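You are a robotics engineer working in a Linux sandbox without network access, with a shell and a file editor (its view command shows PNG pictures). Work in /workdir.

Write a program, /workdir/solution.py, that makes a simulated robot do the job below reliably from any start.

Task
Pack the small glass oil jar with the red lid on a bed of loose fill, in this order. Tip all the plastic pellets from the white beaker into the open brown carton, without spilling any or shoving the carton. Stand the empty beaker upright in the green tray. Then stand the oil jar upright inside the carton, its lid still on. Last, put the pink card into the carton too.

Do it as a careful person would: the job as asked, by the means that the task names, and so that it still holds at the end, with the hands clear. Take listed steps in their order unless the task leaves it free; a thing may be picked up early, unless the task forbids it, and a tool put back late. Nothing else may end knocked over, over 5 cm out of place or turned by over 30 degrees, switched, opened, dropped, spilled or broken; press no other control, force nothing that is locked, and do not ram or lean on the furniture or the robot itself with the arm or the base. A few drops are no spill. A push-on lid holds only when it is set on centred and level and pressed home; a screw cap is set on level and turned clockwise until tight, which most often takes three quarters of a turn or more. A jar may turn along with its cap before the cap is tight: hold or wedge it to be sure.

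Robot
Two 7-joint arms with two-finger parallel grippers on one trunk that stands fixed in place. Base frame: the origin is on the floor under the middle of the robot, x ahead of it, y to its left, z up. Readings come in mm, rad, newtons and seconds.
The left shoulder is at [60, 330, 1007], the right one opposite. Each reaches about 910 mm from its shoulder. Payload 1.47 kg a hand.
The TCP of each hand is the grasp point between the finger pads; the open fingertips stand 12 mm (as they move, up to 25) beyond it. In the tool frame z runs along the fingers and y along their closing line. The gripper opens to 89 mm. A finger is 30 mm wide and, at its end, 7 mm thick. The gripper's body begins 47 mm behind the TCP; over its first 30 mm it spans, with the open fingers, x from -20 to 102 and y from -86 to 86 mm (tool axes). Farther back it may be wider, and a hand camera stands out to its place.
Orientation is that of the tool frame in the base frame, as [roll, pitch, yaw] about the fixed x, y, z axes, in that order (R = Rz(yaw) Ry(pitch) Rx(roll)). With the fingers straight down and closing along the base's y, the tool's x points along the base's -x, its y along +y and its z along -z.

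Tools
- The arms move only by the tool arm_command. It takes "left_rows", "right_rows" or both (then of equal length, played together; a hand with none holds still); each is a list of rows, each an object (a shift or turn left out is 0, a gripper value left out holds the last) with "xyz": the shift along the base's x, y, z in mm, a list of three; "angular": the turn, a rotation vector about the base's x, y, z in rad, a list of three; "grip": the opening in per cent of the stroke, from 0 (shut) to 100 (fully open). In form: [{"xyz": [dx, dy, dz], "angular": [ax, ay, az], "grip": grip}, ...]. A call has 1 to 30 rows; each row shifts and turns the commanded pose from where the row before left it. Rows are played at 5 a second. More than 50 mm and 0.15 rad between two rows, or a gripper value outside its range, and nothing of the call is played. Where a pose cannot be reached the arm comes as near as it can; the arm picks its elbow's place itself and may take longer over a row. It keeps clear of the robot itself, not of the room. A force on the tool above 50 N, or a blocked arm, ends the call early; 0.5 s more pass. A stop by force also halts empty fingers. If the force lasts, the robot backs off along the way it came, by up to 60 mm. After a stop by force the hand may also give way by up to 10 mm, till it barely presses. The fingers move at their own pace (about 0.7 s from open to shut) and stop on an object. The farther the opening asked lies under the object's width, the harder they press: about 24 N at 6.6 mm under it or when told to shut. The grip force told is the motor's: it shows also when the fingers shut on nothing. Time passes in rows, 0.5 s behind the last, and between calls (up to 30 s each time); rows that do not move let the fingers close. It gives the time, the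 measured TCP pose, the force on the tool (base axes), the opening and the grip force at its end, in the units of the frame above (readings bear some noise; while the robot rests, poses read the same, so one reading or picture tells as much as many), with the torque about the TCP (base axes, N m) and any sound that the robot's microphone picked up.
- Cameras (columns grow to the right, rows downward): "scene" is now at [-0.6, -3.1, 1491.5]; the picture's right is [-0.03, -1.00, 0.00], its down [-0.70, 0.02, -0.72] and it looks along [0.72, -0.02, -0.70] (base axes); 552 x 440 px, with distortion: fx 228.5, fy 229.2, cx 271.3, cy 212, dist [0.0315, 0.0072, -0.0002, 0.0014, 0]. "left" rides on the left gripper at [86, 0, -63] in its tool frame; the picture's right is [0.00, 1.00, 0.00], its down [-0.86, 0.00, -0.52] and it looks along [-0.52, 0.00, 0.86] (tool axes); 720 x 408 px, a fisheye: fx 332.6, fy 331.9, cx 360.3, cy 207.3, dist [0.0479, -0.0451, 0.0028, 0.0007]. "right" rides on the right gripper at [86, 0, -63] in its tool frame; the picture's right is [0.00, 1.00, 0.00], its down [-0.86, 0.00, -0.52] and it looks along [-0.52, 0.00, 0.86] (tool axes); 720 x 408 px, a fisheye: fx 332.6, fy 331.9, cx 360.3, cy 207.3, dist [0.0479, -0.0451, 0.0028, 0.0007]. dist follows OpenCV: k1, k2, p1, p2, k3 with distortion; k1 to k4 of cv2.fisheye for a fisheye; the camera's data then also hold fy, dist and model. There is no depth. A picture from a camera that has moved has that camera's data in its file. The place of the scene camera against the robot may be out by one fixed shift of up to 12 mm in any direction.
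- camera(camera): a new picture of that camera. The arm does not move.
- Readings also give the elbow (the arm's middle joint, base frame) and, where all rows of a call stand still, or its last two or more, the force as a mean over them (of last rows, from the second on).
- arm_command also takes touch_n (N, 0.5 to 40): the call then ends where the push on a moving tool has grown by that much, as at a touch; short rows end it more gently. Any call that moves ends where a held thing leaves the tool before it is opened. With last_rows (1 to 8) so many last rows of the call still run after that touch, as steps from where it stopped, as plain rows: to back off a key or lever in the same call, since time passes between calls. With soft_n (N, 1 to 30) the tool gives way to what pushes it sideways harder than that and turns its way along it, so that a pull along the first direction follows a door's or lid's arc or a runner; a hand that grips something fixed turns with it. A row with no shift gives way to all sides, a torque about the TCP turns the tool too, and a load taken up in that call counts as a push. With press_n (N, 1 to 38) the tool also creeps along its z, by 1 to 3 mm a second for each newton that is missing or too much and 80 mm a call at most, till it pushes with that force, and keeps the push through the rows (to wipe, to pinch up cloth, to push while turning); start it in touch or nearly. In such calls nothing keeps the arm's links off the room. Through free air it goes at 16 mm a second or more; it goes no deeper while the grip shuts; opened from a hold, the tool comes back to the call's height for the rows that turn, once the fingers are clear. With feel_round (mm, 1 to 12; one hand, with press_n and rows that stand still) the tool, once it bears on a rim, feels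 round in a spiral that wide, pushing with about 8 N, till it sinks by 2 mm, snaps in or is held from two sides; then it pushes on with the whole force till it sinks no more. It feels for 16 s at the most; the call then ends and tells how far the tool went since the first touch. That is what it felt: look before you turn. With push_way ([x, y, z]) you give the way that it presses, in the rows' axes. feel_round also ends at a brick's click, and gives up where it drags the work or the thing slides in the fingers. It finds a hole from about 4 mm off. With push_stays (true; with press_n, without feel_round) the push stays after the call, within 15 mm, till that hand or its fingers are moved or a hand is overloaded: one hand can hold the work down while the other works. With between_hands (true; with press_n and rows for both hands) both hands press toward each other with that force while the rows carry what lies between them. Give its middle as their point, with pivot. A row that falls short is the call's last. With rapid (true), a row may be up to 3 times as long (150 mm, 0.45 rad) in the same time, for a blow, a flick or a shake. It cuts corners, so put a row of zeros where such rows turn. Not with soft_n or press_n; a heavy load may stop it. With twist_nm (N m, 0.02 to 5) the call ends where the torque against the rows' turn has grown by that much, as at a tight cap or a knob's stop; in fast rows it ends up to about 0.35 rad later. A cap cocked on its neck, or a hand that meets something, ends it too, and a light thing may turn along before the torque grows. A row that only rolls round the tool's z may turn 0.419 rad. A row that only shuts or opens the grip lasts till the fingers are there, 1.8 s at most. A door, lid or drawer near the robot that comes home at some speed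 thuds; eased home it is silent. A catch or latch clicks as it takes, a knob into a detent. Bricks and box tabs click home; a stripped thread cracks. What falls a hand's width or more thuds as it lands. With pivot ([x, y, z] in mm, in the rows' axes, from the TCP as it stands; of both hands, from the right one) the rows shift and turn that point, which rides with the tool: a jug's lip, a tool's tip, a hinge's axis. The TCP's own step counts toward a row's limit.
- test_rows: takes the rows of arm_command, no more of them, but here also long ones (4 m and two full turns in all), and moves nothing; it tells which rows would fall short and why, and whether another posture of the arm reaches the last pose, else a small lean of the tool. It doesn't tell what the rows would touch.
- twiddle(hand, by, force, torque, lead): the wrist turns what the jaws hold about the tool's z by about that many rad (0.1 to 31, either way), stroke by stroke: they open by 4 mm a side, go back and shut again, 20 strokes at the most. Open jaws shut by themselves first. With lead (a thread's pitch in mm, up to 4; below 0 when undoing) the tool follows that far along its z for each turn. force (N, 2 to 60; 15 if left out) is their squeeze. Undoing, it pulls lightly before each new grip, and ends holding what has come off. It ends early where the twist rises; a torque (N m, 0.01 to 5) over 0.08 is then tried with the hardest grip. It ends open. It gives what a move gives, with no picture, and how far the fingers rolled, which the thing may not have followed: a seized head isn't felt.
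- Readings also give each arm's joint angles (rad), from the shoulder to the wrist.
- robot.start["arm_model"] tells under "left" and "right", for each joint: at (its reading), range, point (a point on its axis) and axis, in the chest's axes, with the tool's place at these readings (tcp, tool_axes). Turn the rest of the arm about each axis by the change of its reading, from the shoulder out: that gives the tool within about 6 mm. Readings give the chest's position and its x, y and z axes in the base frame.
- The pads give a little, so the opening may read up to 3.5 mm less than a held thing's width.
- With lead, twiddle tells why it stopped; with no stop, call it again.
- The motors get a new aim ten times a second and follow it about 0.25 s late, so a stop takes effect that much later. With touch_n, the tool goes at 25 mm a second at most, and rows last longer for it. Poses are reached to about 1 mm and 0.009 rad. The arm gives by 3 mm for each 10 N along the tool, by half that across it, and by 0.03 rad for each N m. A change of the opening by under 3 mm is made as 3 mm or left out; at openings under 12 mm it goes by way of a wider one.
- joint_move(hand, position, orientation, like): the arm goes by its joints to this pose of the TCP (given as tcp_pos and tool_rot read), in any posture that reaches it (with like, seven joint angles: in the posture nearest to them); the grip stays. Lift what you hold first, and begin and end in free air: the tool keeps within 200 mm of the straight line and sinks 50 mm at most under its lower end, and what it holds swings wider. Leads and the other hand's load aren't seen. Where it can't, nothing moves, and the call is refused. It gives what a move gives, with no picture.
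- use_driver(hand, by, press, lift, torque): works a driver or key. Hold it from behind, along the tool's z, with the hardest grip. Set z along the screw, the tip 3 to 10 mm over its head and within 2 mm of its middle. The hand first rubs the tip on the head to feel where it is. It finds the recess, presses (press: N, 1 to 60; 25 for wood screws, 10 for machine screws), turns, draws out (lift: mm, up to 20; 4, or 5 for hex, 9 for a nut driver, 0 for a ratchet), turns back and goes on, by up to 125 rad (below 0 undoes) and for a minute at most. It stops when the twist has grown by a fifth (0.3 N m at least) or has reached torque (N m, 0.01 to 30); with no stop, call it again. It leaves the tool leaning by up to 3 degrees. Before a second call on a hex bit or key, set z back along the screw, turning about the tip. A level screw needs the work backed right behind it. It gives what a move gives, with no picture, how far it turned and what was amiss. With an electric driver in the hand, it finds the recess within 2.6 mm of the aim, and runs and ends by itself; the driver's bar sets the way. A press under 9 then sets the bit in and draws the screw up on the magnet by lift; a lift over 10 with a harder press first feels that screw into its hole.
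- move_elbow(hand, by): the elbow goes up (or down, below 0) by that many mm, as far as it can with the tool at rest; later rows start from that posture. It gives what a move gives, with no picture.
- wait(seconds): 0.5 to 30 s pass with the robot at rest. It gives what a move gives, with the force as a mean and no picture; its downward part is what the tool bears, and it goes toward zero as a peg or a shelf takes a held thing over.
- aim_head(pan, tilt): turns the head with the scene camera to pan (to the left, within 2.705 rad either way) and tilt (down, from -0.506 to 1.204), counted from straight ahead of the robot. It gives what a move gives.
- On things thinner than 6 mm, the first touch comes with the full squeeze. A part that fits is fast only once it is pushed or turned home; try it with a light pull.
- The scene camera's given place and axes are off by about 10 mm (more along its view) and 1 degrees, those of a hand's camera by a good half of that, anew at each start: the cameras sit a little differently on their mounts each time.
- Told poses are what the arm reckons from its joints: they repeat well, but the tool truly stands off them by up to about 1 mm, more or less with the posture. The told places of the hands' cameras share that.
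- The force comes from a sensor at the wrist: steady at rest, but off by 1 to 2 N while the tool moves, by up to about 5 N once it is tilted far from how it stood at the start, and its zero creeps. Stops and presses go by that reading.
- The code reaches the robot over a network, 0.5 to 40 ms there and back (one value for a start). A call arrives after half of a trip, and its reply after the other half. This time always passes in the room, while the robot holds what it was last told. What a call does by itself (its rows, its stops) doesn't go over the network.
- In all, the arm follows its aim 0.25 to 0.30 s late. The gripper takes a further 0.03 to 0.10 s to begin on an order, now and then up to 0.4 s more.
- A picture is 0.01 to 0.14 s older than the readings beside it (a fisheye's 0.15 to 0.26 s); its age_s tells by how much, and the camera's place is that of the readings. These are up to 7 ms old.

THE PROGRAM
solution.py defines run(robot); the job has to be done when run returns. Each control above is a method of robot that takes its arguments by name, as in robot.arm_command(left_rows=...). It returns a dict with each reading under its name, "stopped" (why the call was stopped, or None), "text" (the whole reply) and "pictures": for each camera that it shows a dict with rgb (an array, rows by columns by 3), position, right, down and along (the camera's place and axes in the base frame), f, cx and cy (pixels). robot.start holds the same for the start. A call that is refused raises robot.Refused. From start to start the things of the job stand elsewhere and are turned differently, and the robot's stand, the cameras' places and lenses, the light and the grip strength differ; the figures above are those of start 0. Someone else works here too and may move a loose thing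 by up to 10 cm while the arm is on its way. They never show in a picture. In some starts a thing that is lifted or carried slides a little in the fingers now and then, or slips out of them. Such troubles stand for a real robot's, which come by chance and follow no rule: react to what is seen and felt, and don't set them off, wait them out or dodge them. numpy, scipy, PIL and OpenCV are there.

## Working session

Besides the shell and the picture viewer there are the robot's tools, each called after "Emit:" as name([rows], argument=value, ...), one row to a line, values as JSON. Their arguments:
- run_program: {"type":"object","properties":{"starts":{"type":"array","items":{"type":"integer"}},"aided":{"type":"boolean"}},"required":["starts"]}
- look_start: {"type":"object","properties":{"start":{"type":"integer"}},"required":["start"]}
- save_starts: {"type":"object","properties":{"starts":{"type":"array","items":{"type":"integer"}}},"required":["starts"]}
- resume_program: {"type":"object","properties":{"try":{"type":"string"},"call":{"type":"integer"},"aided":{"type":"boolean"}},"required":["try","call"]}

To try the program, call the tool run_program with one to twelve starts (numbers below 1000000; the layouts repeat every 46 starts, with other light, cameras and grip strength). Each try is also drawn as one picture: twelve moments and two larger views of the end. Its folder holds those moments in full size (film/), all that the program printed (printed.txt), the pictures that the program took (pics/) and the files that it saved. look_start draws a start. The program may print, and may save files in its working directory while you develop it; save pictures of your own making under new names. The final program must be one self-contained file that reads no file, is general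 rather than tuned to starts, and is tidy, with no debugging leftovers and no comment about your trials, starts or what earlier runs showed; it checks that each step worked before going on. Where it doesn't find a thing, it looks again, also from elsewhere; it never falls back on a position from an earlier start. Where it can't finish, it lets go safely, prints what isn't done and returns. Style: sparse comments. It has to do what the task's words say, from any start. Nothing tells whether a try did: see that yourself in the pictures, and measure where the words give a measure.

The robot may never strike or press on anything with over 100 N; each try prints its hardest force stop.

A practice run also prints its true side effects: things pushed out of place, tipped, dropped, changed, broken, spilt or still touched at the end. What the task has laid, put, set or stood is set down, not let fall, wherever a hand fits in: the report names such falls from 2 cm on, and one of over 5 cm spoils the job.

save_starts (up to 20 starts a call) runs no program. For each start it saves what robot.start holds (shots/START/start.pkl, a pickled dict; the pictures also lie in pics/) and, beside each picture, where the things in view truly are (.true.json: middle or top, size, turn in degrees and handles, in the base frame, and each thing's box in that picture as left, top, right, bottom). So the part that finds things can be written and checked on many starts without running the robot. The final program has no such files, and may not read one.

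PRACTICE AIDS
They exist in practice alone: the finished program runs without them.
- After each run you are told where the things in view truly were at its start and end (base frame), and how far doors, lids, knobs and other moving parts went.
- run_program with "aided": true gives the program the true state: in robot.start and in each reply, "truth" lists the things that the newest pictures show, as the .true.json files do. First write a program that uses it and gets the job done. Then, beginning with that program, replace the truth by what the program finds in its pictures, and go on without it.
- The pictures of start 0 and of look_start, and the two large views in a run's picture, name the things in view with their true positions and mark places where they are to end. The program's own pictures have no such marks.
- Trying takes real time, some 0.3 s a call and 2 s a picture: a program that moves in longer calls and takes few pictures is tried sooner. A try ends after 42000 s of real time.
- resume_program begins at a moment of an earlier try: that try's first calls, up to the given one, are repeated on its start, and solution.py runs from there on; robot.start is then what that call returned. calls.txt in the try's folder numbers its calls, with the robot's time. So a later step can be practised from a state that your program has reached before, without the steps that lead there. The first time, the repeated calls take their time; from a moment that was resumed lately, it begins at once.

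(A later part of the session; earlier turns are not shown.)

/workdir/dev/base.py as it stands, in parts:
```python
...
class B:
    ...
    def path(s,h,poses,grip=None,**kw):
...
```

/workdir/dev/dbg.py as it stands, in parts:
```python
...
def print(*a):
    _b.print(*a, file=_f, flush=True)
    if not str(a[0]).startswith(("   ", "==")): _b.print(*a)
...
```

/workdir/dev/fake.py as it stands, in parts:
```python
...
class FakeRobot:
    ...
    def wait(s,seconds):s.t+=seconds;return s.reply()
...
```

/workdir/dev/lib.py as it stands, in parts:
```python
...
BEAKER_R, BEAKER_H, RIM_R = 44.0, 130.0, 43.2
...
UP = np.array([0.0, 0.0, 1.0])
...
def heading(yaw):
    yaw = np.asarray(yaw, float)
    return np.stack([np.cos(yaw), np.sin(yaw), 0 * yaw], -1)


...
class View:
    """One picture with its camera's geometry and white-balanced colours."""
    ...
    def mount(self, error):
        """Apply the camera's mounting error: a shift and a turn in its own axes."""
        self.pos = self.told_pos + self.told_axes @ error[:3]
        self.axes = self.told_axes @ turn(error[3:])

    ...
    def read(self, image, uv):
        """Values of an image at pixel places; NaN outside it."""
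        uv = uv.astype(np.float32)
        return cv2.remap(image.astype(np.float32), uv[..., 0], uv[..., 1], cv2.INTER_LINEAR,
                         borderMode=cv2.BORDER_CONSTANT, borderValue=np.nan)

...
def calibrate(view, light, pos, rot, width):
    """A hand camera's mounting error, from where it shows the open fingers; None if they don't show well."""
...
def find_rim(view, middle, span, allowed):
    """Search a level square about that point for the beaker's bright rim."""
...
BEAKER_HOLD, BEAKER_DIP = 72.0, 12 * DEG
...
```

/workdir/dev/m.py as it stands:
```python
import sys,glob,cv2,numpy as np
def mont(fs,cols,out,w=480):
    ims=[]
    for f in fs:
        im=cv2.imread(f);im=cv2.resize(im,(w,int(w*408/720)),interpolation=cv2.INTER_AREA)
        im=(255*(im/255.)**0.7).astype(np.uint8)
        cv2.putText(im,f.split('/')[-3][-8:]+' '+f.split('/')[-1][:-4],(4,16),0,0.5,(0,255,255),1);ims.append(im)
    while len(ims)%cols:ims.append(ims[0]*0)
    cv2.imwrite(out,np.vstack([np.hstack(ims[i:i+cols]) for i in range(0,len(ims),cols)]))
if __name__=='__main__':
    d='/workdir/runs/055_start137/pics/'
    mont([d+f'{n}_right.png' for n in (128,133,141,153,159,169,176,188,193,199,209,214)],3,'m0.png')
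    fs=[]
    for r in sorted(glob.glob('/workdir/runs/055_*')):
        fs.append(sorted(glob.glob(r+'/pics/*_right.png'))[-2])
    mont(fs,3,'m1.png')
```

View /tmp/a.png

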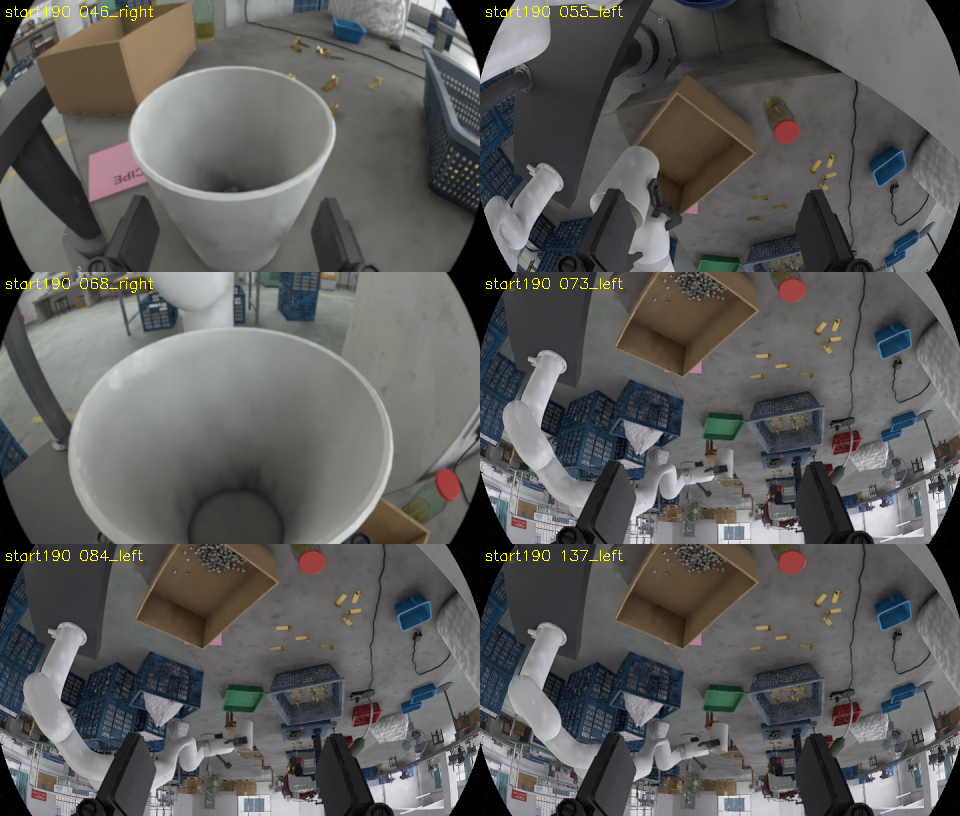

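```bash
cd /workdir/dev; cat build.sh dbg.py x20.py; ls; ls src; wc -l src/*
```

```text
#!/bin/bash
cd /workdir/dev; cat src/[a-y]_*.py > lib.py
if [ -n "$1" ]; then cat lib.py "$@" > ../solution.py; else cp lib.py ../solution.py; fi

# ---- debugging hooks (practice only)
import time as _t, builtins as _b
np.set_printoptions(precision=1, suppress=True, linewidth=200)
_N = {'carton': 'packing carton', 'tray': 'tray', 'card': 'lot card', 'jar': 'oil jar', 'beaker': 'pellet beaker'}
_R = {v: k for k, v in _N.items()}
_notice, _begin, _call, _plan = Body.notice, Body.begin, Body.call, Arm.plan
_count = [0]; _last = {}
_f = open("dbg.txt", "w")
def print(*a):
    _b.print(*a, file=_f, flush=True)
    if not str(a[0]).startswith(("   ", "==")): _b.print(*a)
def _c(self, control, **a):
    try: r = _call(self, control, **a)
    finally: _count[0] += 1
    for x in r.get("truth") or []:
        n = _R.get(x["name"])
        if not n: continue
        c = np.array(x["centre"], float); tilt = x.get("tilt", 0)
        h = [k for k in OTHER if self.held[k] == n]
        if h:
            p, R = self.pose(h[0]); rel = (c - p) @ R; last = _last.get("in" + n)
            if last is None or norm(rel - last) > 2.5: print("   INHAND", _count[0], n, rel, "tilt", tilt, "tooltilt", round(float(np.arcsin(R[2, 2]) / DEG)), round(float(np.arcsin(R[2, 1]) / DEG)), "w", self.width(h[0])); _last["in" + n] = rel
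        elif n in _last and (norm(c - _last[n][0]) > 2.5 or abs(tilt - _last[n][1]) > 2):
            print("   MOVED", _count[0], control, n, c - _last[n][0], "to", c, "tilt", tilt, "yaw", x.get("yaw"))
        _last[n] = c, tilt
    if r.get("stopped"): print("   stop", _count[0], control, r["stopped"][:150].replace("the force on the tool changed by as much as was asked", "TOUCH").split("; the commanded")[0], [(r[h + "_force"], r[h + "_ft_torque"], r[h + "_tcp_pos"]) for h in OTHER if h + "_rows" in a])
    extra = [l for l in r["text"].split("\n") if any(w in l.lower() for w in ("sound", "heard", "thud", "microph"))]
    if extra: print("   text", _count[0], extra)
    if control == "arm_command" and any("grip" in row for k in a if k.endswith("_rows") for row in a[k]):
        h = "left" if "left_rows" in a else "right"
        print("   grip", _count[0], h, r[h + "_gripper_width"], r[h + "_grasp_force"], r[h + "_force"], r[h + "_tcp_pos"])
    return r
def _n(self, view, *a, **k):
    t = _t.process_time(); seen = _notice(self, view, *a, **k)
    T = {x['name']: x for x in self.state.get("truth", []) or []}
    out = []
    for n in seen:
        p = self.things[n]; tr = T.get(_N[n])
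        out.append(f"{n} {(p.pos - tr['centre'])[:2]}" + (f" tilt{tr['tilt']}" if tr.get('tilt') else "") if tr else f"{n} {p.pos[:2]}")
    print(f"   look {_count[0]} t={self.state['t']:.0f} from {view.pos.round()}", *out)
    return seen
def _p(self, stages, room, now, free, rng):
    t = _t.process_time(); b = _plan(self, stages, room, now, free, rng)
    print("   plan", [len(s) for s in stages], None if not b else (round(float(b[0]), 2), "direct" if b[1] is None else b[1].round(1).tolist()), f"({_t.process_time() - t:.1f}s)")
    return b
Body.notice, Body.call, Arm.plan = _n, _c, _p
import pickle as _pk
_persist = Job.persist
def _ps(self, step, what):
    _pk.dump((_count[0], {k: ({n: (p.pos, p.yaw, p.doubt) for n, p in v.items()} if k == "things" else (v.pos, v.yaw) if k in ("bench", "jar_seat") and v else v) for k, v in self.__dict__.items() if k in ("things", "bench", "mounts", "finger_shots", "white", "poured", "bed", "jar_grasp", "held", "jar_seat", "jar_home")}), open(f"state_{step.__name__}.pkl", "wb"))
    print("   step", step.__name__, "at call", _count[0])
    return _persist(self, step, what)
Job.persist = _ps
_call2 = Body.call
def _j(self, control, **a):
    q0 = self.posture(a["hand"]) if control == "joint_move" else None
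    r = _call2(self, control, **a)
    if control == "joint_move":
        d = self.posture(a["hand"]) - a["like"]
        if abs(d).max() > 0.15: print("   JM", _count[0], a["hand"], "from", q0.round(2).tolist(), "like", np.round(a["like"], 2).tolist(), "got", self.posture(a["hand"]).round(2).tolist())
    return r
Body.call = _j
def resumed(robot, folder, step):
    n, d = _pk.load(open(f"/workdir/runs/{folder}/state_{step}.pkl", "rb"))
    class R:
        start = dict(robot.start, pictures=_pk.load(open("/workdir/shots/0/start.pkl", "rb"))["pictures"])
    job = Job(R); job.robot = robot; _count[0] = n
    for k, v in d.items():
        setattr(job, k, {n: Place(*p) for n, p in v.items()} if k == "things" else Place(*v) if k in ("bench", "jar_seat") and v else v)
    return job

def _wrap(name, show):
    f = globals()[name]
    def g(*a, **k):
        r = f(*a, **k); print("   " + name, show(r)); return r
    globals()[name] = g
_wrap("find_edge", lambda r: r and (round(r.yaw / DEG, 2), round(float(r.pos @ heading(r.yaw + np.pi / 2).round(0) / 2 ** 0.5), 1)))
_wrap("lid_sag", lambda r: r)
_wrap("find_fallen_jar", lambda r: r)
_pinch, _lower = Job.pinch_card, Job.lower
def _pc(self, p):
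    print("   pinch", [float(k) for k in p.kind], round(p.draw), p.far, round(p.cost, 2), "card", self.bench.local(self.things["card"].pos)); return _pinch(self, p)
def _lo(self, hand, z, force):
    _lower(self, hand, z, force); print("   rise", self.held[hand], round(self.aims[hand][0][2] - z, 1))
Job.pinch_card, Job.lower = _pc, _lo
_rel = Job.release
def _re(self, hand, opening, keys):
    print("   release", self.held[hand], [(k.pos.round().tolist(), round(float(np.arcsin(-k.rot[2, 2]) / DEG))) for k in keys]); return _rel(self, hand, opening, keys)
Job.release = _re
def run(robot):
    job = resumed(robot, "061_start178", "pack_jar")
    job.leeway = 12.0
    job.things["jar"] = Place(level(job.pose(PACKER)[0], BENCH_Z), doubt=np.inf)
    job.exits[PACKER] = [Key(level(job.pose(PACKER)[0], 970), job.pose(PACKER)[1])]
    job.recover()
    for s in (job.pack_jar, job.pack_card, job.inspect):
        job.persist(s, s.__name__)
    print("Done.")
a.txt
b.txt
base.py
before.txt
bench_truth.pkl
build.sh
cam.py
dbg.py
e1.py
e2.py
e3.py
e4.py
e5.py
e6.py
ed.py
f.py
fake.py
fing.pkl
kin.py
lay.py
lib.py
m.py
m0.png
m1.png
m2.png
m3.png
mont.py
o.png
off
pic.py
sol_039.py
sol_044.py
sol_049.py
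sol_055.py
sol_064.py
src
src_v1
src_v2
src_v3
src_v4
src_v5
src_v6
sum.sh
t1.py
t10.py
t11.py
t12.py
t13.py
t14.py
t15.py
t16.py
t17.py
t18.py
t19.py
t2.py
t20.py
t21.py
t22.py
t23.py
t24.py
t25.py
t26.py
t27.py
t28.py
t29.py
t3.py
t30.py
t31.py
t32.py
t33.py
t34.py
t35.py
t36.py
t37.py
t4.py
t40.py
t41.py
t42.py
t43.py
t44.py
t45.py
t46.py
t47.py
t48.py
t49.py
t5.py
t6.py
t7.py
t8.py
t9.py
v.py
x1.py
x10.py
x11.py
x12.py
x13.py
x14.py
x15.py
x16.py
x17.py
x18.py
x19.py
x2.py
x20.py
x3.py
x4.py
x5.py
x6.py
x7.py
x8.py
x9.py
a_head.py
b_vision.py
c_plan.py
d_body.py
e_job.py
   78 src/a_head.py
  315 src/b_vision.py
  214 src/c_plan.py
  266 src/d_body.py
  709 src/e_job.py
 1582 total
```

```bash
cd /workdir/runs; grep -c "INHAND.*beaker" */dbg.txt | awk -F: '$2>1' | head -40; for f in $(grep -c "INHAND.*beaker" */dbg.txt | awk -F: '$2>1{print $1}' | head -14); do echo $f; grep -E "INHAND.*beaker|rise beaker" $f | cut -c1-140; done
```

```text
020_start7/dbg.txt:2
022_start6/dbg.txt:2
022_start8/dbg.txt:4
023_start11/dbg.txt:4
023_start13/dbg.txt:4
026_start22/dbg.txt:3
027_start22/dbg.txt:3
027_start25/dbg.txt:6
027_start27/dbg.txt:3
027_start28/dbg.txt:4
027_start32/dbg.txt:4
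035_start34/dbg.txt:3
035_start35/dbg.txt:2
035_start37/dbg.txt:3
035_start38/dbg.txt:2
035_start40/dbg.txt:5
035_start42/dbg.txt:2
036_start13/dbg.txt:2
036_start33/dbg.txt:2
036_start39/dbg.txt:3
037_start13/dbg.txt:2
037_start15/dbg.txt:3
037_start45/dbg.txt:3
037_start7/dbg.txt:2
040_start102/dbg.txt:2
040_start106/dbg.txt:2
040_start111/dbg.txt:5
048_start245/dbg.txt:2
048_start249/dbg.txt:4
048_start275/dbg.txt:2
050_start126/dbg.txt:2
051_start126/dbg.txt:2
061_start178/dbg.txt:5
020_start7/dbg.txt
   INHAND 26 beaker [-6.4 -0.5  4.1] tilt 0 tooltilt -12 0 w 84.8
   INHAND 37 beaker [-4.4 -1.1  5.9] tilt 131 tooltilt 8 48 w 83.2
022_start6/dbg.txt
   INHAND 32 beaker [-7.6 -0.2  4.9] tilt 0 tooltilt -12 0 w 85.1
   INHAND 57 beaker [-2.3  0.4  4.8] tilt 0 tooltilt -12 0 w 82.9
022_start8/dbg.txt
   INHAND 31 beaker [-5.6 -0.2  7.1] tilt 0 tooltilt -12 0 w 84.1
   INHAND 32 beaker [-0.8  0.3  4.8] tilt 1 tooltilt -12 0 w 82.4
   INHAND 44 beaker [ 2.4 -0.6  4. ] tilt 70 tooltilt -4 70 w 82.1
   INHAND 57 beaker [4.3 1.3 4.3] tilt 0 tooltilt -12 0 w 88.7
023_start11/dbg.txt
   INHAND 34 beaker [-6.1 -0.2  6.3] tilt 0 tooltilt -12 0 w 83.9
   INHAND 38 beaker [-2.8 -0.5  5.6] tilt 0 tooltilt -12 0 w 82.8
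   INHAND 53 beaker [1.5 0.1 4.9] tilt 0 tooltilt -12 0 w 82.4
   INHAND 60 beaker [-1.1 -0.   6.5] tilt 0 tooltilt -12 0 w 88.9
023_start13/dbg.txt
   INHAND 34 beaker [-6.1  0.1  6. ] tilt 0 tooltilt -12 0 w 83.2
   INHAND 47 beaker [-2.7 -0.4  5.2] tilt 70 tooltilt -4 -70 w 82.8
   INHAND 53 beaker [ 2.  -0.3  4.3] tilt 0 tooltilt -12 0 w 82.0
   INHAND 58 beaker [ 7.5 -0.1  2.7] tilt 0 tooltilt -12 0 w 81.6
026_start22/dbg.txt
   INHAND 39 beaker [-6.   1.3  6.1] tilt 0 tooltilt -12 0 w 84.5
   INHAND 45 beaker [-6.8 -1.9  5.9] tilt 130 tooltilt 7 50 w 84.5
   INHAND 51 beaker [-6.   1.4  6.3] tilt 0 tooltilt -12 0 w 84.5
   rise beaker 0.9
027_start22/dbg.txt
   INHAND 39 beaker [-5.9  0.9  6.3] tilt 0 tooltilt -12 0 w 84.5
   INHAND 46 beaker [-6.1 -1.9  6.4] tilt 132 tooltilt 8 48 w 84.5
   INHAND 50 beaker [-6.4  1.   5.7] tilt 0 tooltilt -12 0 w 84.5
   rise beaker 0.5
027_start25/dbg.txt
   INHAND 39 beaker [-6.8 -0.4  5.6] tilt 0 tooltilt -12 0 w 84.0
   INHAND 41 beaker [0.5 0.1 4. ] tilt 0 tooltilt -12 0 w 82.4
   INHAND 45 beaker [3.2 0.1 3. ] tilt 129 tooltilt 8 -50 w 82.0
   INHAND 48 beaker [9.5 0.2 2.7] tilt 70 tooltilt -4 -70 w 81.2
   INHAND 58 beaker [15.  -0.6  1.4] tilt 0 tooltilt -12 0 w 80.9
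   rise beaker -10.3
   INHAND 59 beaker [3.7 2.  3.8] tilt 0 tooltilt -12 0 w 88.8
027_start27/dbg.txt
   INHAND 31 beaker [-16.2  -0.2   6.9] tilt 2 tooltilt -12 0 w 85.2
   INHAND 40 beaker [-9.6  0.3  5.6] tilt 70 tooltilt -4 70 w 83.6
   INHAND 50 beaker [-5.7 -0.5  5.6] tilt 2 tooltilt -12 0 w 83.2
   rise beaker 0.7
027_start28/dbg.txt
   INHAND 31 beaker [-6.2  0.3  4.9] tilt 0 tooltilt -12 0 w 85.2
   INHAND 46 beaker [1.4 0.3 4.2] tilt 1 tooltilt -12 0 w 82.5
   INHAND 49 beaker [ 6.5 -0.7  3.2] tilt 1 tooltilt -12 0 w 81.5
   rise beaker -8.2
   INHAND 51 beaker [ 2.3 -1.   5. ] tilt 0 tooltilt -12 0 w 88.7
027_start32/dbg.txt
   INHAND 39 beaker [-6.  -0.2  6.8] tilt 0 tooltilt -12 0 w 84.0
   INHAND 49 beaker [ 2.9 -0.1  4.1] tilt 35 tooltilt -10 -35 w 81.9
   INHAND 54 beaker [ 7.5 -1.   3.7] tilt 1 tooltilt -12 0 w 81.6
   INHAND 58 beaker [14.9 -1.   2.5] tilt 1 tooltilt -12 0 w 80.7
   rise beaker -20.3
035_start34/dbg.txt
   INHAND 38 beaker [-6.1 -0.2  6.6] tilt 0 tooltilt -12 0 w 84.7
   INHAND 47 beaker [-0.4  1.1  6.4] tilt 69 tooltilt -4 -70 w 82.3
   INHAND 53 beaker [ 4.6 -1.   5.8] tilt 1 tooltilt -12 0 w 82.1
   rise beaker -9.5
035_start35/dbg.txt
   INHAND 39 beaker [-6.1 -0.3  6. ] tilt 0 tooltilt -12 0 w 84.7
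   INHAND 40 beaker [-19.2  -1.    7.4] tilt 2 tooltilt -12 0 w 85.5
   rise beaker 13.5
035_start37/dbg.txt
   INHAND 38 beaker [-6.6 -0.   4.9] tilt 0 tooltilt -12 0 w 83.2
   INHAND 39 beaker [-3.4  0.3  4.1] tilt 0 tooltilt -12 0 w 82.9
   INHAND 53 beaker [-0.3  0.3  4.4] tilt 0 tooltilt -12 0 w 82.4
   rise beaker -5.9
```

```bash
cd /workdir/dev; cat > x21.py <<'E'
def run(robot):
    np.set_printoptions(precision=1, suppress=True, linewidth=200)
    s = robot.start
    print({k: s[k] for k in s if k.startswith("right")})
    r = robot.wait(seconds=0.5)
    r = robot.camera(camera="right")
    rot = Rotation.from_euler("xyz", r["right_tool_rot"]).as_matrix()
    for x in r.get("truth") or []:
        if "beaker" in x["name"]: print(x, (np.array(x["centre"]) - r["right_tcp_pos"]), r["right_gripper_width"])
    r = robot.camera(camera="left")
E
cat lib.py x21.py > ../solution.py
```

```text
(no output)
```

Emit:
resume_program(try="064_start190", call=58, aided=true)

```text
start 190: the program crashed; ended at 106 s after 2 calls; force stops 0; side effects: pellet jug is still touched; picture: runs/065_start190/film.png
truly, at the start (base frame, mm): pellet beaker middle [629.0, -230.0, 785.0], turned 172.0 degrees; packing carton middle [407.0, 84.0, 780.0], turned -97.0 degrees; tray middle [860.0, -455.0, 737.0], turned -67.0 degrees; oil jar middle [535.0, 286.0, 782.0], turned -33.0 degrees; lot card middle [509.0, -148.0, 721.0], turned -152.0 degrees; lid middle [535.0, 286.0, 849.0], turned -33.0 degrees
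truly, at the end (base frame, mm): pellet beaker middle [868.0, -453.0, 923.0], turned 98.0 degrees; packing carton middle [407.0, 84.0, 780.0], turned -97.0 degrees; tray middle [860.0, -455.0, 737.0], turned -67.0 degrees; oil jar middle [535.0, 286.0, 782.0], turned -33.0 degrees; lot card middle [509.0, -148.0, 721.0], turned -152.0 degrees; brass contact middle [990.0, -220.0, 731.0], turned -63.0 degrees; brass contact middle [1044.0, -258.0, 731.0], turned -135.0 degrees; brass contact middle [934.0, -185.0, 731.0], turned 29.0 degrees; brass contact middle [1075.0, -272.0, 731.0], turned -144.0 degrees; brass contact middle [1122.0, -312.0, 731.0], turned 99.0 degrees; brass contact middle [979.0, -187.0, 731.0], turned -158.0 degrees; lid middle [535.0, 286.0, 849.0], turned -33.0 degrees; mesh basket middle [1068.0, -205.0, 772.0], turned -35.0 degrees; brass contact middle [946.0, -153.0, 731.0], turned -168.0 degrees; brass contact middle [1032.0, -187.0, 731.0], turned 143.0 degrees; brass contact middle [1074.0, -214.0, 731.0], turned -102.0 degrees
{'right_tcp_pos': [860.3, -456.0, 957.1], 'right_tool_rot': [-3.135, -1.365, 0.361], 'right_force': [0.4, -0.1, -0.6], 'right_ft_torque': [0.05, -0.02, 0.01], 'right_gripper_width': 86.1, 'right_grasp_force': 23.9, 'right_joint angles': [0.054, 0.88, -0.506, 1.337, 2.194, 0.888, -2.091], 'right_elbow': [316.1, -342.2, 1157.8]}
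Traceback (most recent call last):
  File "solution.py", line 1589, in run
    rot = Rotation.from_euler("xyz", r["right_tool_rot"]).as_matrix()
                                     ~^^^^^^^^^^^^^^^^^^
KeyError: 'right_tool_rot'
```

```bash
cd /workdir/dev; cp lib.py ../solution.py; ls ../runs/065_start190/pics; cat pic.py | head -30; cat > t50.py <<'E'
import glob, json, re, sys, time
from lib import *
np.set_printoptions(precision=1, suppress=True, linewidth=200)
CAM = np.array([[0,1,0],[-0.856,0,-0.517],[-0.517,0,0.856]]).T
def load(f):
    j = json.load(open(f[:-4] + '.json')); j['rgb'] = cv2.imread(f)[..., ::-1].copy()
    j.setdefault('f', j.get('fx')); return j
def tool_of(p):
    A = Rotation.from_matrix(np.stack([p['right'], p['down'], p['along']], 1)).as_matrix()
    R = A @ CAM.T
    R = Rotation.from_matrix(R).as_matrix()
    return np.array(p['position']) - R @ (86, 0, -63), R
def cases():
    for d in sorted(glob.glob('../runs/0[2-6]*')):
        fs = sorted(glob.glob(d + '/pics/*_right.png'))
        if not fs: continue
        for f in fs:
            j = json.load(open(f[:-4] + '.json'))
            if abs(j['along'][2] + 0.683) < 0.012 and j['position'][2] > 1044 and abs(j['right'][2]) < 0.03:
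                yield d, fs, f
if __name__ == '__main__':
    import pickle
    out = []
    for d, fs, f in cases():
        p = load(f); pos, R = tool_of(p)
        if R[2, 0] < 0.9: continue
        p0 = load(fs[0]); v0 = View(p0)
        e = calibrate(v0, v0.light, *tool_of(p0), 88.8) if fs[0].endswith('000_right.png') else None
        out.append((f, v0.white, e))
    pickle.dump(out, open('held_beaker.pkl', 'wb')); print(len(out))
E
time python t50.py
```

```text
074_left.json
074_left.png
076_right.json
076_right.png
import sys,glob,cam,numpy as np
def at(run,xyz,hand):
    fs=sorted(glob.glob(f'/workdir/runs/{run}/pics/*_{hand}.png'))
    import json
    return [f for f in fs if np.linalg.norm(np.array(json.load(open(f[:-4]+'.json'))['position'])-xyz)<14]
if __name__=='__main__':
    print(*at(sys.argv[1],np.array(list(map(float,sys.argv[3:6]))),sys.argv[2]))
424
real	3m46.287s
user	2m13.181s
sys	0m19.718s
```

```bash
cd /workdir/dev; cat > t51.py <<'E'
from t50 import *
import pickle
def rim_scores(view, foot, span=4):
    sags = np.arange(-30, 50, 2)
    return sags, np.array([find_rim(view, foot + UP * (BEAKER_H - sag), span, lambda points: True)[1] for sag in sags])
if __name__ == '__main__':
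    for f, white, e in pickle.load(open('held_beaker.pkl', 'rb')):
        p = load(f); pos, R = tool_of(p); v = View(p, white)
        if e is not None: v.mount(e)
        yaw = np.arctan2(R[1, 2], R[0, 2])
        t = time.process_time()
        s, sc = rim_scores(v, pos + 2 * heading(yaw) - UP * BEAKER_HOLD)
        i = sc.argmax(); other = sc[abs(s - s[i]) > 8].max()
        rise = ''
        try: rise = re.findall(r'rise beaker (\S+)', open(f.rsplit('/', 2)[0] + '/dbg.txt').read())
        except Exception: pass
        print(f[8:], e is not None, 'sag', s[i], f'{sc[i]:.3f} other {other:.3f}', rise, f'{time.process_time()-t:.2f}s', flush=True)
E
python t51.py > t51.txt; awk '{print $4}' t51.txt | sort -n | uniq -c | tr '\n' ' '; echo; sort -k5,5g t51.txt | head -30; echo; awk '$4>5||$4<-5' t51.txt | head -70
```

```text
     12 -30      11 -28      13 -26       8 -24      11 -22       9 -20      15 -18      11 -16      12 -14       6 -12       6 -10      13 -8      12 -6      15 -4      23 -2     154 0      53 2       5 4       1 6       6 8       7 10       6 12       2 14       2 16       3 18       1 20       2 22       1 26       2 28       2 36 
049_start125/pics/083_right.png True sag 26 0.002 other 0.002  0.11s
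022_start6/pics/079_right.png True sag 0 0.003 other 0.003 [] 0.09s
048_start256/pics/082_right.png True sag 12 0.003 other 0.003 ['0.2'] 0.10s
049_start128/pics/083_right.png True sag -14 0.003 other 0.003  0.08s
035_start35/pics/081_right.png True sag -22 0.004 other 0.001 ['13.5'] 0.08s
039_start107/pics/081_right.png True sag -8 0.004 other 0.003  0.08s
048_start252/pics/081_right.png True sag 2 0.004 other 0.004 ['0.3'] 0.08s
049_start129/pics/083_right.png True sag -22 0.004 other 0.002  0.08s
050_start126/pics/076_right.png False sag 36 0.004 other 0.003 ['0.9'] 0.10s
055_start140/pics/084_right.png True sag -4 0.004 other 0.003  0.11s
056_start148/pics/084_right.png True sag -4 0.004 other 0.003  0.08s
059_start177/pics/082_right.png True sag -28 0.004 other 0.002  0.09s
023_start14/pics/083_right.png True sag -20 0.005 other 0.004 [] 0.09s
023_start19/pics/081_right.png True sag -24 0.005 other 0.003 [] 0.08s
027_start15/pics/077_right.png True sag 2 0.005 other 0.002 ['1.0'] 0.08s
035_start44/pics/080_right.png True sag 8 0.005 other 0.002 ['0.5'] 0.08s
039_start104/pics/082_right.png True sag 12 0.005 other 0.004  0.08s
049_start126/pics/088_right.png True sag -18 0.005 other 0.004  0.08s
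049_start134/pics/083_right.png True sag -18 0.005 other 0.004  0.10s
055_start136/pics/084_right.png True sag -18 0.005 other 0.004  0.08s
055_start145/pics/082_right.png True sag -22 0.005 other 0.004  0.08s
056_start146/pics/082_right.png True sag -30 0.005 other 0.004  0.08s
059_start171/pics/084_right.png True sag -22 0.005 other 0.003  0.08s
059_start180/pics/083_right.png True sag -22 0.005 other 0.003  0.08s
020_start5/pics/068_right.png True sag -28 0.006 other 0.005 [] 0.08s
020_start6/pics/070_right.png True sag -20 0.006 other 0.005 [] 0.10s
026_start15/pics/076_right.png True sag -20 0.006 other 0.005 ['1.0'] 0.10s
035_start36/pics/084_right.png True sag -24 0.006 other 0.004 ['0.8'] 0.08s
035_start41/pics/077_right.png True sag -8 0.006 other 0.005 ['0.4'] 0.08s
044_start113/pics/083_right.png True sag -28 0.006 other 0.005  0.09s

020_start1/pics/070_right.png True sag -18 0.009 other 0.005 [] 0.08s
020_start3/pics/070_right.png True sag -16 0.012 other 0.010 [] 0.08s
020_start4/pics/069_right.png True sag -22 0.008 other 0.007 [] 0.08s
020_start5/pics/068_right.png True sag -28 0.006 other 0.005 [] 0.08s
020_start6/pics/070_right.png True sag -20 0.006 other 0.005 [] 0.10s
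022_start3/pics/082_right.png True sag -16 0.010 other 0.004 [] 0.10s
022_start5/pics/084_right.png True sag -6 0.008 other 0.006 [] 0.10s
022_start8/pics/043_right.png True sag -6 0.088 other 0.008 [] 0.10s
022_start8/pics/049_right.png True sag -6 0.092 other 0.012 [] 0.10s
022_start8/pics/062_right.png True sag -8 0.082 other 0.006 [] 0.09s
022_start8/pics/069_right.png True sag -8 0.087 other 0.003 [] 0.10s
023_start10/pics/083_right.png True sag -16 0.009 other 0.006 [] 0.09s
023_start11/pics/071_right.png True sag -8 0.080 other 0.006 [] 0.09s
023_start13/pics/071_right.png True sag -8 0.090 other 0.005 [] 0.07s
023_start14/pics/083_right.png True sag -20 0.005 other 0.004 [] 0.09s
023_start16/pics/083_right.png True sag -14 0.014 other 0.009 [] 0.08s
023_start17/pics/083_right.png True sag -12 0.015 other 0.004 [] 0.08s
023_start18/pics/079_right.png True sag 10 0.007 other 0.007 [] 0.08s
023_start19/pics/081_right.png True sag -24 0.005 other 0.003 [] 0.08s
023_start20/pics/081_right.png True sag -16 0.013 other 0.011 [] 0.08s
023_start9/pics/084_right.png True sag 18 0.015 other 0.004 [] 0.10s
026_start13/pics/079_right.png True sag -14 0.008 other 0.003 ['0.5'] 0.08s
026_start15/pics/076_right.png True sag -20 0.006 other 0.005 ['1.0'] 0.10s
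026_start21/pics/080_right.png True sag -14 0.008 other 0.007 ['0.5'] 0.09s
026_start24/pics/075_right.png True sag -24 0.012 other 0.011 ['0.6'] 0.08s
027_start25/pics/066_right.png True sag -16 0.069 other 0.002 ['-10.3'] 0.08s
027_start26/pics/079_right.png True sag -20 0.014 other 0.008 ['0.7'] 0.08s
027_start27/pics/070_right.png True sag -30 0.011 other 0.010 ['0.7'] 0.08s
027_start29/pics/079_right.png True sag -16 0.010 other 0.007 ['0.1'] 0.08s
027_start31/pics/079_right.png True sag -10 0.008 other 0.006 ['0.1'] 0.08s
027_start32/pics/066_right.png True sag -8 0.072 other 0.011 ['-20.3'] 0.08s
027_start34/pics/079_right.png True sag -24 0.010 other 0.001 ['0.7'] 0.08s
035_start34/pics/065_right.png True sag -6 0.081 other 0.005 ['-9.5'] 0.08s
035_start35/pics/066_right.png True sag 14 0.081 other 0.016 ['13.5'] 0.08s
035_start35/pics/081_right.png True sag -22 0.004 other 0.001 ['13.5'] 0.08s
035_start36/pics/084_right.png True sag -24 0.006 other 0.004 ['0.8'] 0.08s
035_start38/pics/079_right.png True sag -18 0.011 other 0.007 ['-1.6'] 0.08s
035_start40/pics/066_right.png True sag -8 0.054 other 0.006 ['-7.5'] 0.09s
035_start41/pics/077_right.png True sag -8 0.006 other 0.005 ['0.4'] 0.08s
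035_start42/pics/067_right.png True sag 18 0.088 other 0.006 ['18.3'] 0.08s
035_start44/pics/080_right.png True sag 8 0.005 other 0.002 ['0.5'] 0.08s
036_start13/pics/085_right.png True sag -14 0.008 other 0.004 ['-2.5'] 0.08s
036_start2/pics/086_right.png True sag -28 0.008 other 0.008 ['0.3'] 0.08s
036_start27/pics/076_right.png True sag -30 0.011 other 0.006 ['0.6'] 0.08s
036_start33/pics/072_right.png True sag 12 0.066 other 0.003 ['11.3'] 0.08s
036_start39/pics/086_right.png True sag 8 0.012 other 0.008 ['0.0'] 0.08s
036_start4/pics/085_right.png True sag -26 0.007 other 0.007 ['0.3'] 0.08s
036_start41/pics/085_right.png True sag -8 0.008 other 0.005 ['0.7'] 0.08s
036_start45/pics/087_right.png True sag -20 0.007 other 0.005 ['0.9'] 0.08s
037_start13/pics/081_right.png True sag -30 0.008 other 0.003 ['-3.1'] 0.08s
037_start15/pics/066_right.png True sag 12 0.088 other 0.007 ['4.5'] 0.09s
037_start18/pics/081_right.png True sag -8 0.008 other 0.006 ['1.1'] 0.08s
037_start2/pics/083_right.png True sag -28 0.010 other 0.004 ['1.1'] 0.09s
037_start33/pics/084_right.png True sag -30 0.009 other 0.006 ['0.0'] 0.09s
037_start41/pics/081_right.png True sag -14 0.012 other 0.005 ['0.8'] 0.09s
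037_start45/pics/081_right.png True sag -12 0.016 other 0.005 ['0.5'] 0.08s
038_start1/pics/081_right.png True sag -30 0.008 other 0.008 [] 0.09s
038_start3/pics/081_right.png True sag -16 0.015 other 0.007 [] 0.09s
039_start100/pics/082_right.png True sag -24 0.014 other 0.011  0.08s
039_start101/pics/084_right.png True sag -16 0.008 other 0.002  0.08s
039_start103/pics/082_right.png True sag -28 0.011 other 0.010  0.08s
039_start104/pics/082_right.png True sag 12 0.005 other 0.004  0.08s
039_start105/pics/081_right.png True sag -6 0.008 other 0.001  0.08s
039_start106/pics/082_right.png True sag -22 0.011 other 0.002  0.08s
039_start107/pics/081_right.png True sag -8 0.004 other 0.003  0.08s
039_start111/pics/067_right.png True sag -6 0.079 other 0.006  0.09s
040_start103/pics/082_right.png True sag -28 0.011 other 0.007 ['0.9'] 0.10s
044_start112/pics/081_right.png True sag -10 0.014 other 0.006  0.09s
044_start113/pics/083_right.png True sag -28 0.006 other 0.005  0.09s
044_start114/pics/080_right.png True sag -20 0.010 other 0.004  0.11s
```

```bash
cd /workdir/dev; awk '{printf "%.2f\n", $5}' t51.txt | sort | uniq -c | tr '\n' ' '; echo; awk '$5>0.017 && $5<0.06' t51.txt; echo; awk '$5>=0.03 && ($4>3||$4<-3)' t51.txt; echo first-of-run low:; awk -F/ '!s[$1]++' t51.txt | awk '$5<0.04'
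```

```text
     12 0.00     155 0.01       7 0.02       6 0.05      27 0.06      77 0.07      85 0.08      48 0.09       7 0.10 
023_start11/pics/064_right.png True sag -2 0.058 other 0.001 [] 0.09s
023_start19/pics/046_right.png True sag 2 0.053 other 0.005 [] 0.09s
023_start19/pics/052_right.png True sag 2 0.048 other 0.004 [] 0.10s
023_start19/pics/064_right.png True sag 2 0.051 other 0.002 [] 0.08s
024_start15/pics/045_right.png False sag -2 0.022 other 0.001 [] 0.08s
035_start40/pics/066_right.png True sag -8 0.054 other 0.006 ['-7.5'] 0.09s
035_start43/pics/067_right.png True sag 2 0.057 other 0.004 ['0.4'] 0.08s
036_start4/pics/071_right.png True sag 0 0.054 other 0.006 ['0.3'] 0.08s
037_start18/pics/067_right.png True sag 2 0.057 other 0.008 ['1.1'] 0.09s
040_start103/pics/068_right.png True sag 2 0.059 other 0.010 ['0.9'] 0.09s
049_start133/pics/068_right.png True sag 2 0.055 other 0.010  0.08s
056_start151/pics/067_right.png True sag -4 0.057 other 0.004  0.08s
058_start162/pics/068_right.png True sag -6 0.051 other 0.006  0.08s
058_start170/pics/082_right.png True sag -26 0.018 other 0.011  0.08s
059_start178/pics/069_right.png True sag -26 0.018 other -0.005  0.07s

022_start8/pics/043_right.png True sag -6 0.088 other 0.008 [] 0.10s
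022_start8/pics/049_right.png True sag -6 0.092 other 0.012 [] 0.10s
022_start8/pics/062_right.png True sag -8 0.082 other 0.006 [] 0.09s
022_start8/pics/069_right.png True sag -8 0.087 other 0.003 [] 0.10s
023_start11/pics/071_right.png True sag -8 0.080 other 0.006 [] 0.09s
023_start13/pics/071_right.png True sag -8 0.090 other 0.005 [] 0.07s
027_start25/pics/066_right.png True sag -16 0.069 other 0.002 ['-10.3'] 0.08s
027_start27/pics/056_right.png True sag 4 0.070 other 0.010 ['0.7'] 0.08s
027_start32/pics/066_right.png True sag -8 0.072 other 0.011 ['-20.3'] 0.08s
035_start34/pics/065_right.png True sag -6 0.081 other 0.005 ['-9.5'] 0.08s
035_start35/pics/066_right.png True sag 14 0.081 other 0.016 ['13.5'] 0.08s
035_start40/pics/066_right.png True sag -8 0.054 other 0.006 ['-7.5'] 0.09s
035_start42/pics/067_right.png True sag 18 0.088 other 0.006 ['18.3'] 0.08s
036_start33/pics/072_right.png True sag 12 0.066 other 0.003 ['11.3'] 0.08s
037_start13/pics/067_right.png True sag -4 0.062 other 0.006 ['-3.1'] 0.08s
037_start15/pics/066_right.png True sag 12 0.088 other 0.007 ['4.5'] 0.09s
039_start102/pics/069_right.png True sag -4 0.084 other 0.011  0.08s
039_start111/pics/067_right.png True sag -6 0.079 other 0.006  0.09s
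040_start102/pics/069_right.png True sag -4 0.081 other 0.002 ['-5.2'] 0.10s
044_start122/pics/070_right.png True sag -6 0.063 other 0.008  0.09s
044_start123/pics/067_right.png True sag -4 0.075 other 0.003  0.10s
048_start249/pics/067_right.png True sag -6 0.080 other 0.004 ['-11.1'] 0.10s
049_start127/pics/067_right.png True sag 10 0.074 other 0.006  0.08s
049_start128/pics/069_right.png True sag 8 0.081 other 0.003  0.08s
049_start129/pics/067_right.png True sag -12 0.082 other 0.002  0.08s
055_start160/pics/067_right.png True sag 10 0.083 other 0.006  0.08s
056_start149/pics/068_right.png True sag 12 0.080 other 0.007  0.08s
056_start150/pics/068_right.png True sag -12 0.067 other 0.006  0.08s
056_start151/pics/067_right.png True sag -4 0.057 other 0.004  0.08s
056_start156/pics/067_right.png True sag -4 0.072 other 0.011  0.08s
058_start158/pics/067_right.png True sag 10 0.071 other 0.000  0.08s
058_start162/pics/068_right.png True sag -6 0.051 other 0.006  0.08s
058_start164/pics/067_right.png True sag -8 0.068 other 0.006  0.08s
058_start168/pics/068_right.png True sag -4 0.072 other 0.009  0.08s
059_start171/pics/070_right.png True sag 12 0.064 other 0.008  0.08s
059_start174/pics/068_right.png True sag -6 0.079 other 0.006  0.08s
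059_start179/pics/072_right.png True sag 10 0.082 other 0.002  0.08s
061_start178/pics/069_right.png True sag -12 0.071 other 0.006 ['-5.0'] 0.09s
064_start186/pics/069_right.png True sag 22 0.075 other 0.007  0.09s
064_start190/pics/068_right.png True sag -10 0.064 other 0.002  0.08s
064_start191/pics/068_right.png True sag 10 0.072 other 0.012  0.08s
065_start190/pics/076_right.png False sag 36 0.074 other 0.010  0.08s
first-of-run low:
024_start15/pics/045_right.png False sag -2 0.022 other 0.001 [] 0.08s
050_start126/pics/076_right.png False sag 36 0.004 other 0.003 ['0.9'] 0.10s
051_start126/pics/108_right.png False sag -28 0.010 other 0.006 ['0.5'] 0.10s
059_start178/pics/069_right.png True sag -26 0.018 other -0.005  0.07s
```

```bash
cd /workdir/dev; python - <<'E'
from m import mont
mont(['../runs/'+x for x in ['059_start178/pics/069_right.png','065_start190/pics/076_right.png','024_start15/pics/045_right.png','064_start186/pics/069_right.png','064_start190/pics/068_right.png','064_start184/pics/068_right.png']if __import__('os').path.exists('../runs/'+x)],3,'/tmp/a.png')
E
grep -E "INHAND.*beaker|rise beaker" ../runs/061_start178/dbg.txt; cat ../runs/059_start178/printed.txt
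```

```text
   INHAND 42 beaker [-6.2  0.1  5.6] tilt 0 tooltilt -12 0 w 84.1
   INHAND 43 beaker [-3.7 -0.2  5.5] tilt 0 tooltilt -12 0 w 82.8
   INHAND 47 beaker [1.9 0.4 3.7] tilt 69 tooltilt -4 -70 w 82.4
   INHAND 52 beaker [6.4 0.3 3.3] tilt 35 tooltilt -10 -35 w 81.5
   rise beaker -5.0
   INHAND 62 beaker [-0.9  1.4  5.5] tilt 0 tooltilt -12 0 w 88.7
While standing the jar in the carton: stopped in row 6 (left hand): the held thing left the tool; the commanded pose is now the measured one.
While standing the jar in the carton: stopped in row 8 (left hand): the held thing left the tool; the commanded pose is now the measured one.
While standing the jar in the carton: the fallen jar is out of reach.
While standing the jar in the carton: the fallen jar is out of reach.
While standing the jar in the carton: the fallen jar is out of reach.
While standing the jar in the carton: the fallen jar is out of reach.
While standing the jar in the carton: the fallen jar is out of reach.
Not done: standing the jar in the carton; putting the card into the carton; making the last check.
```

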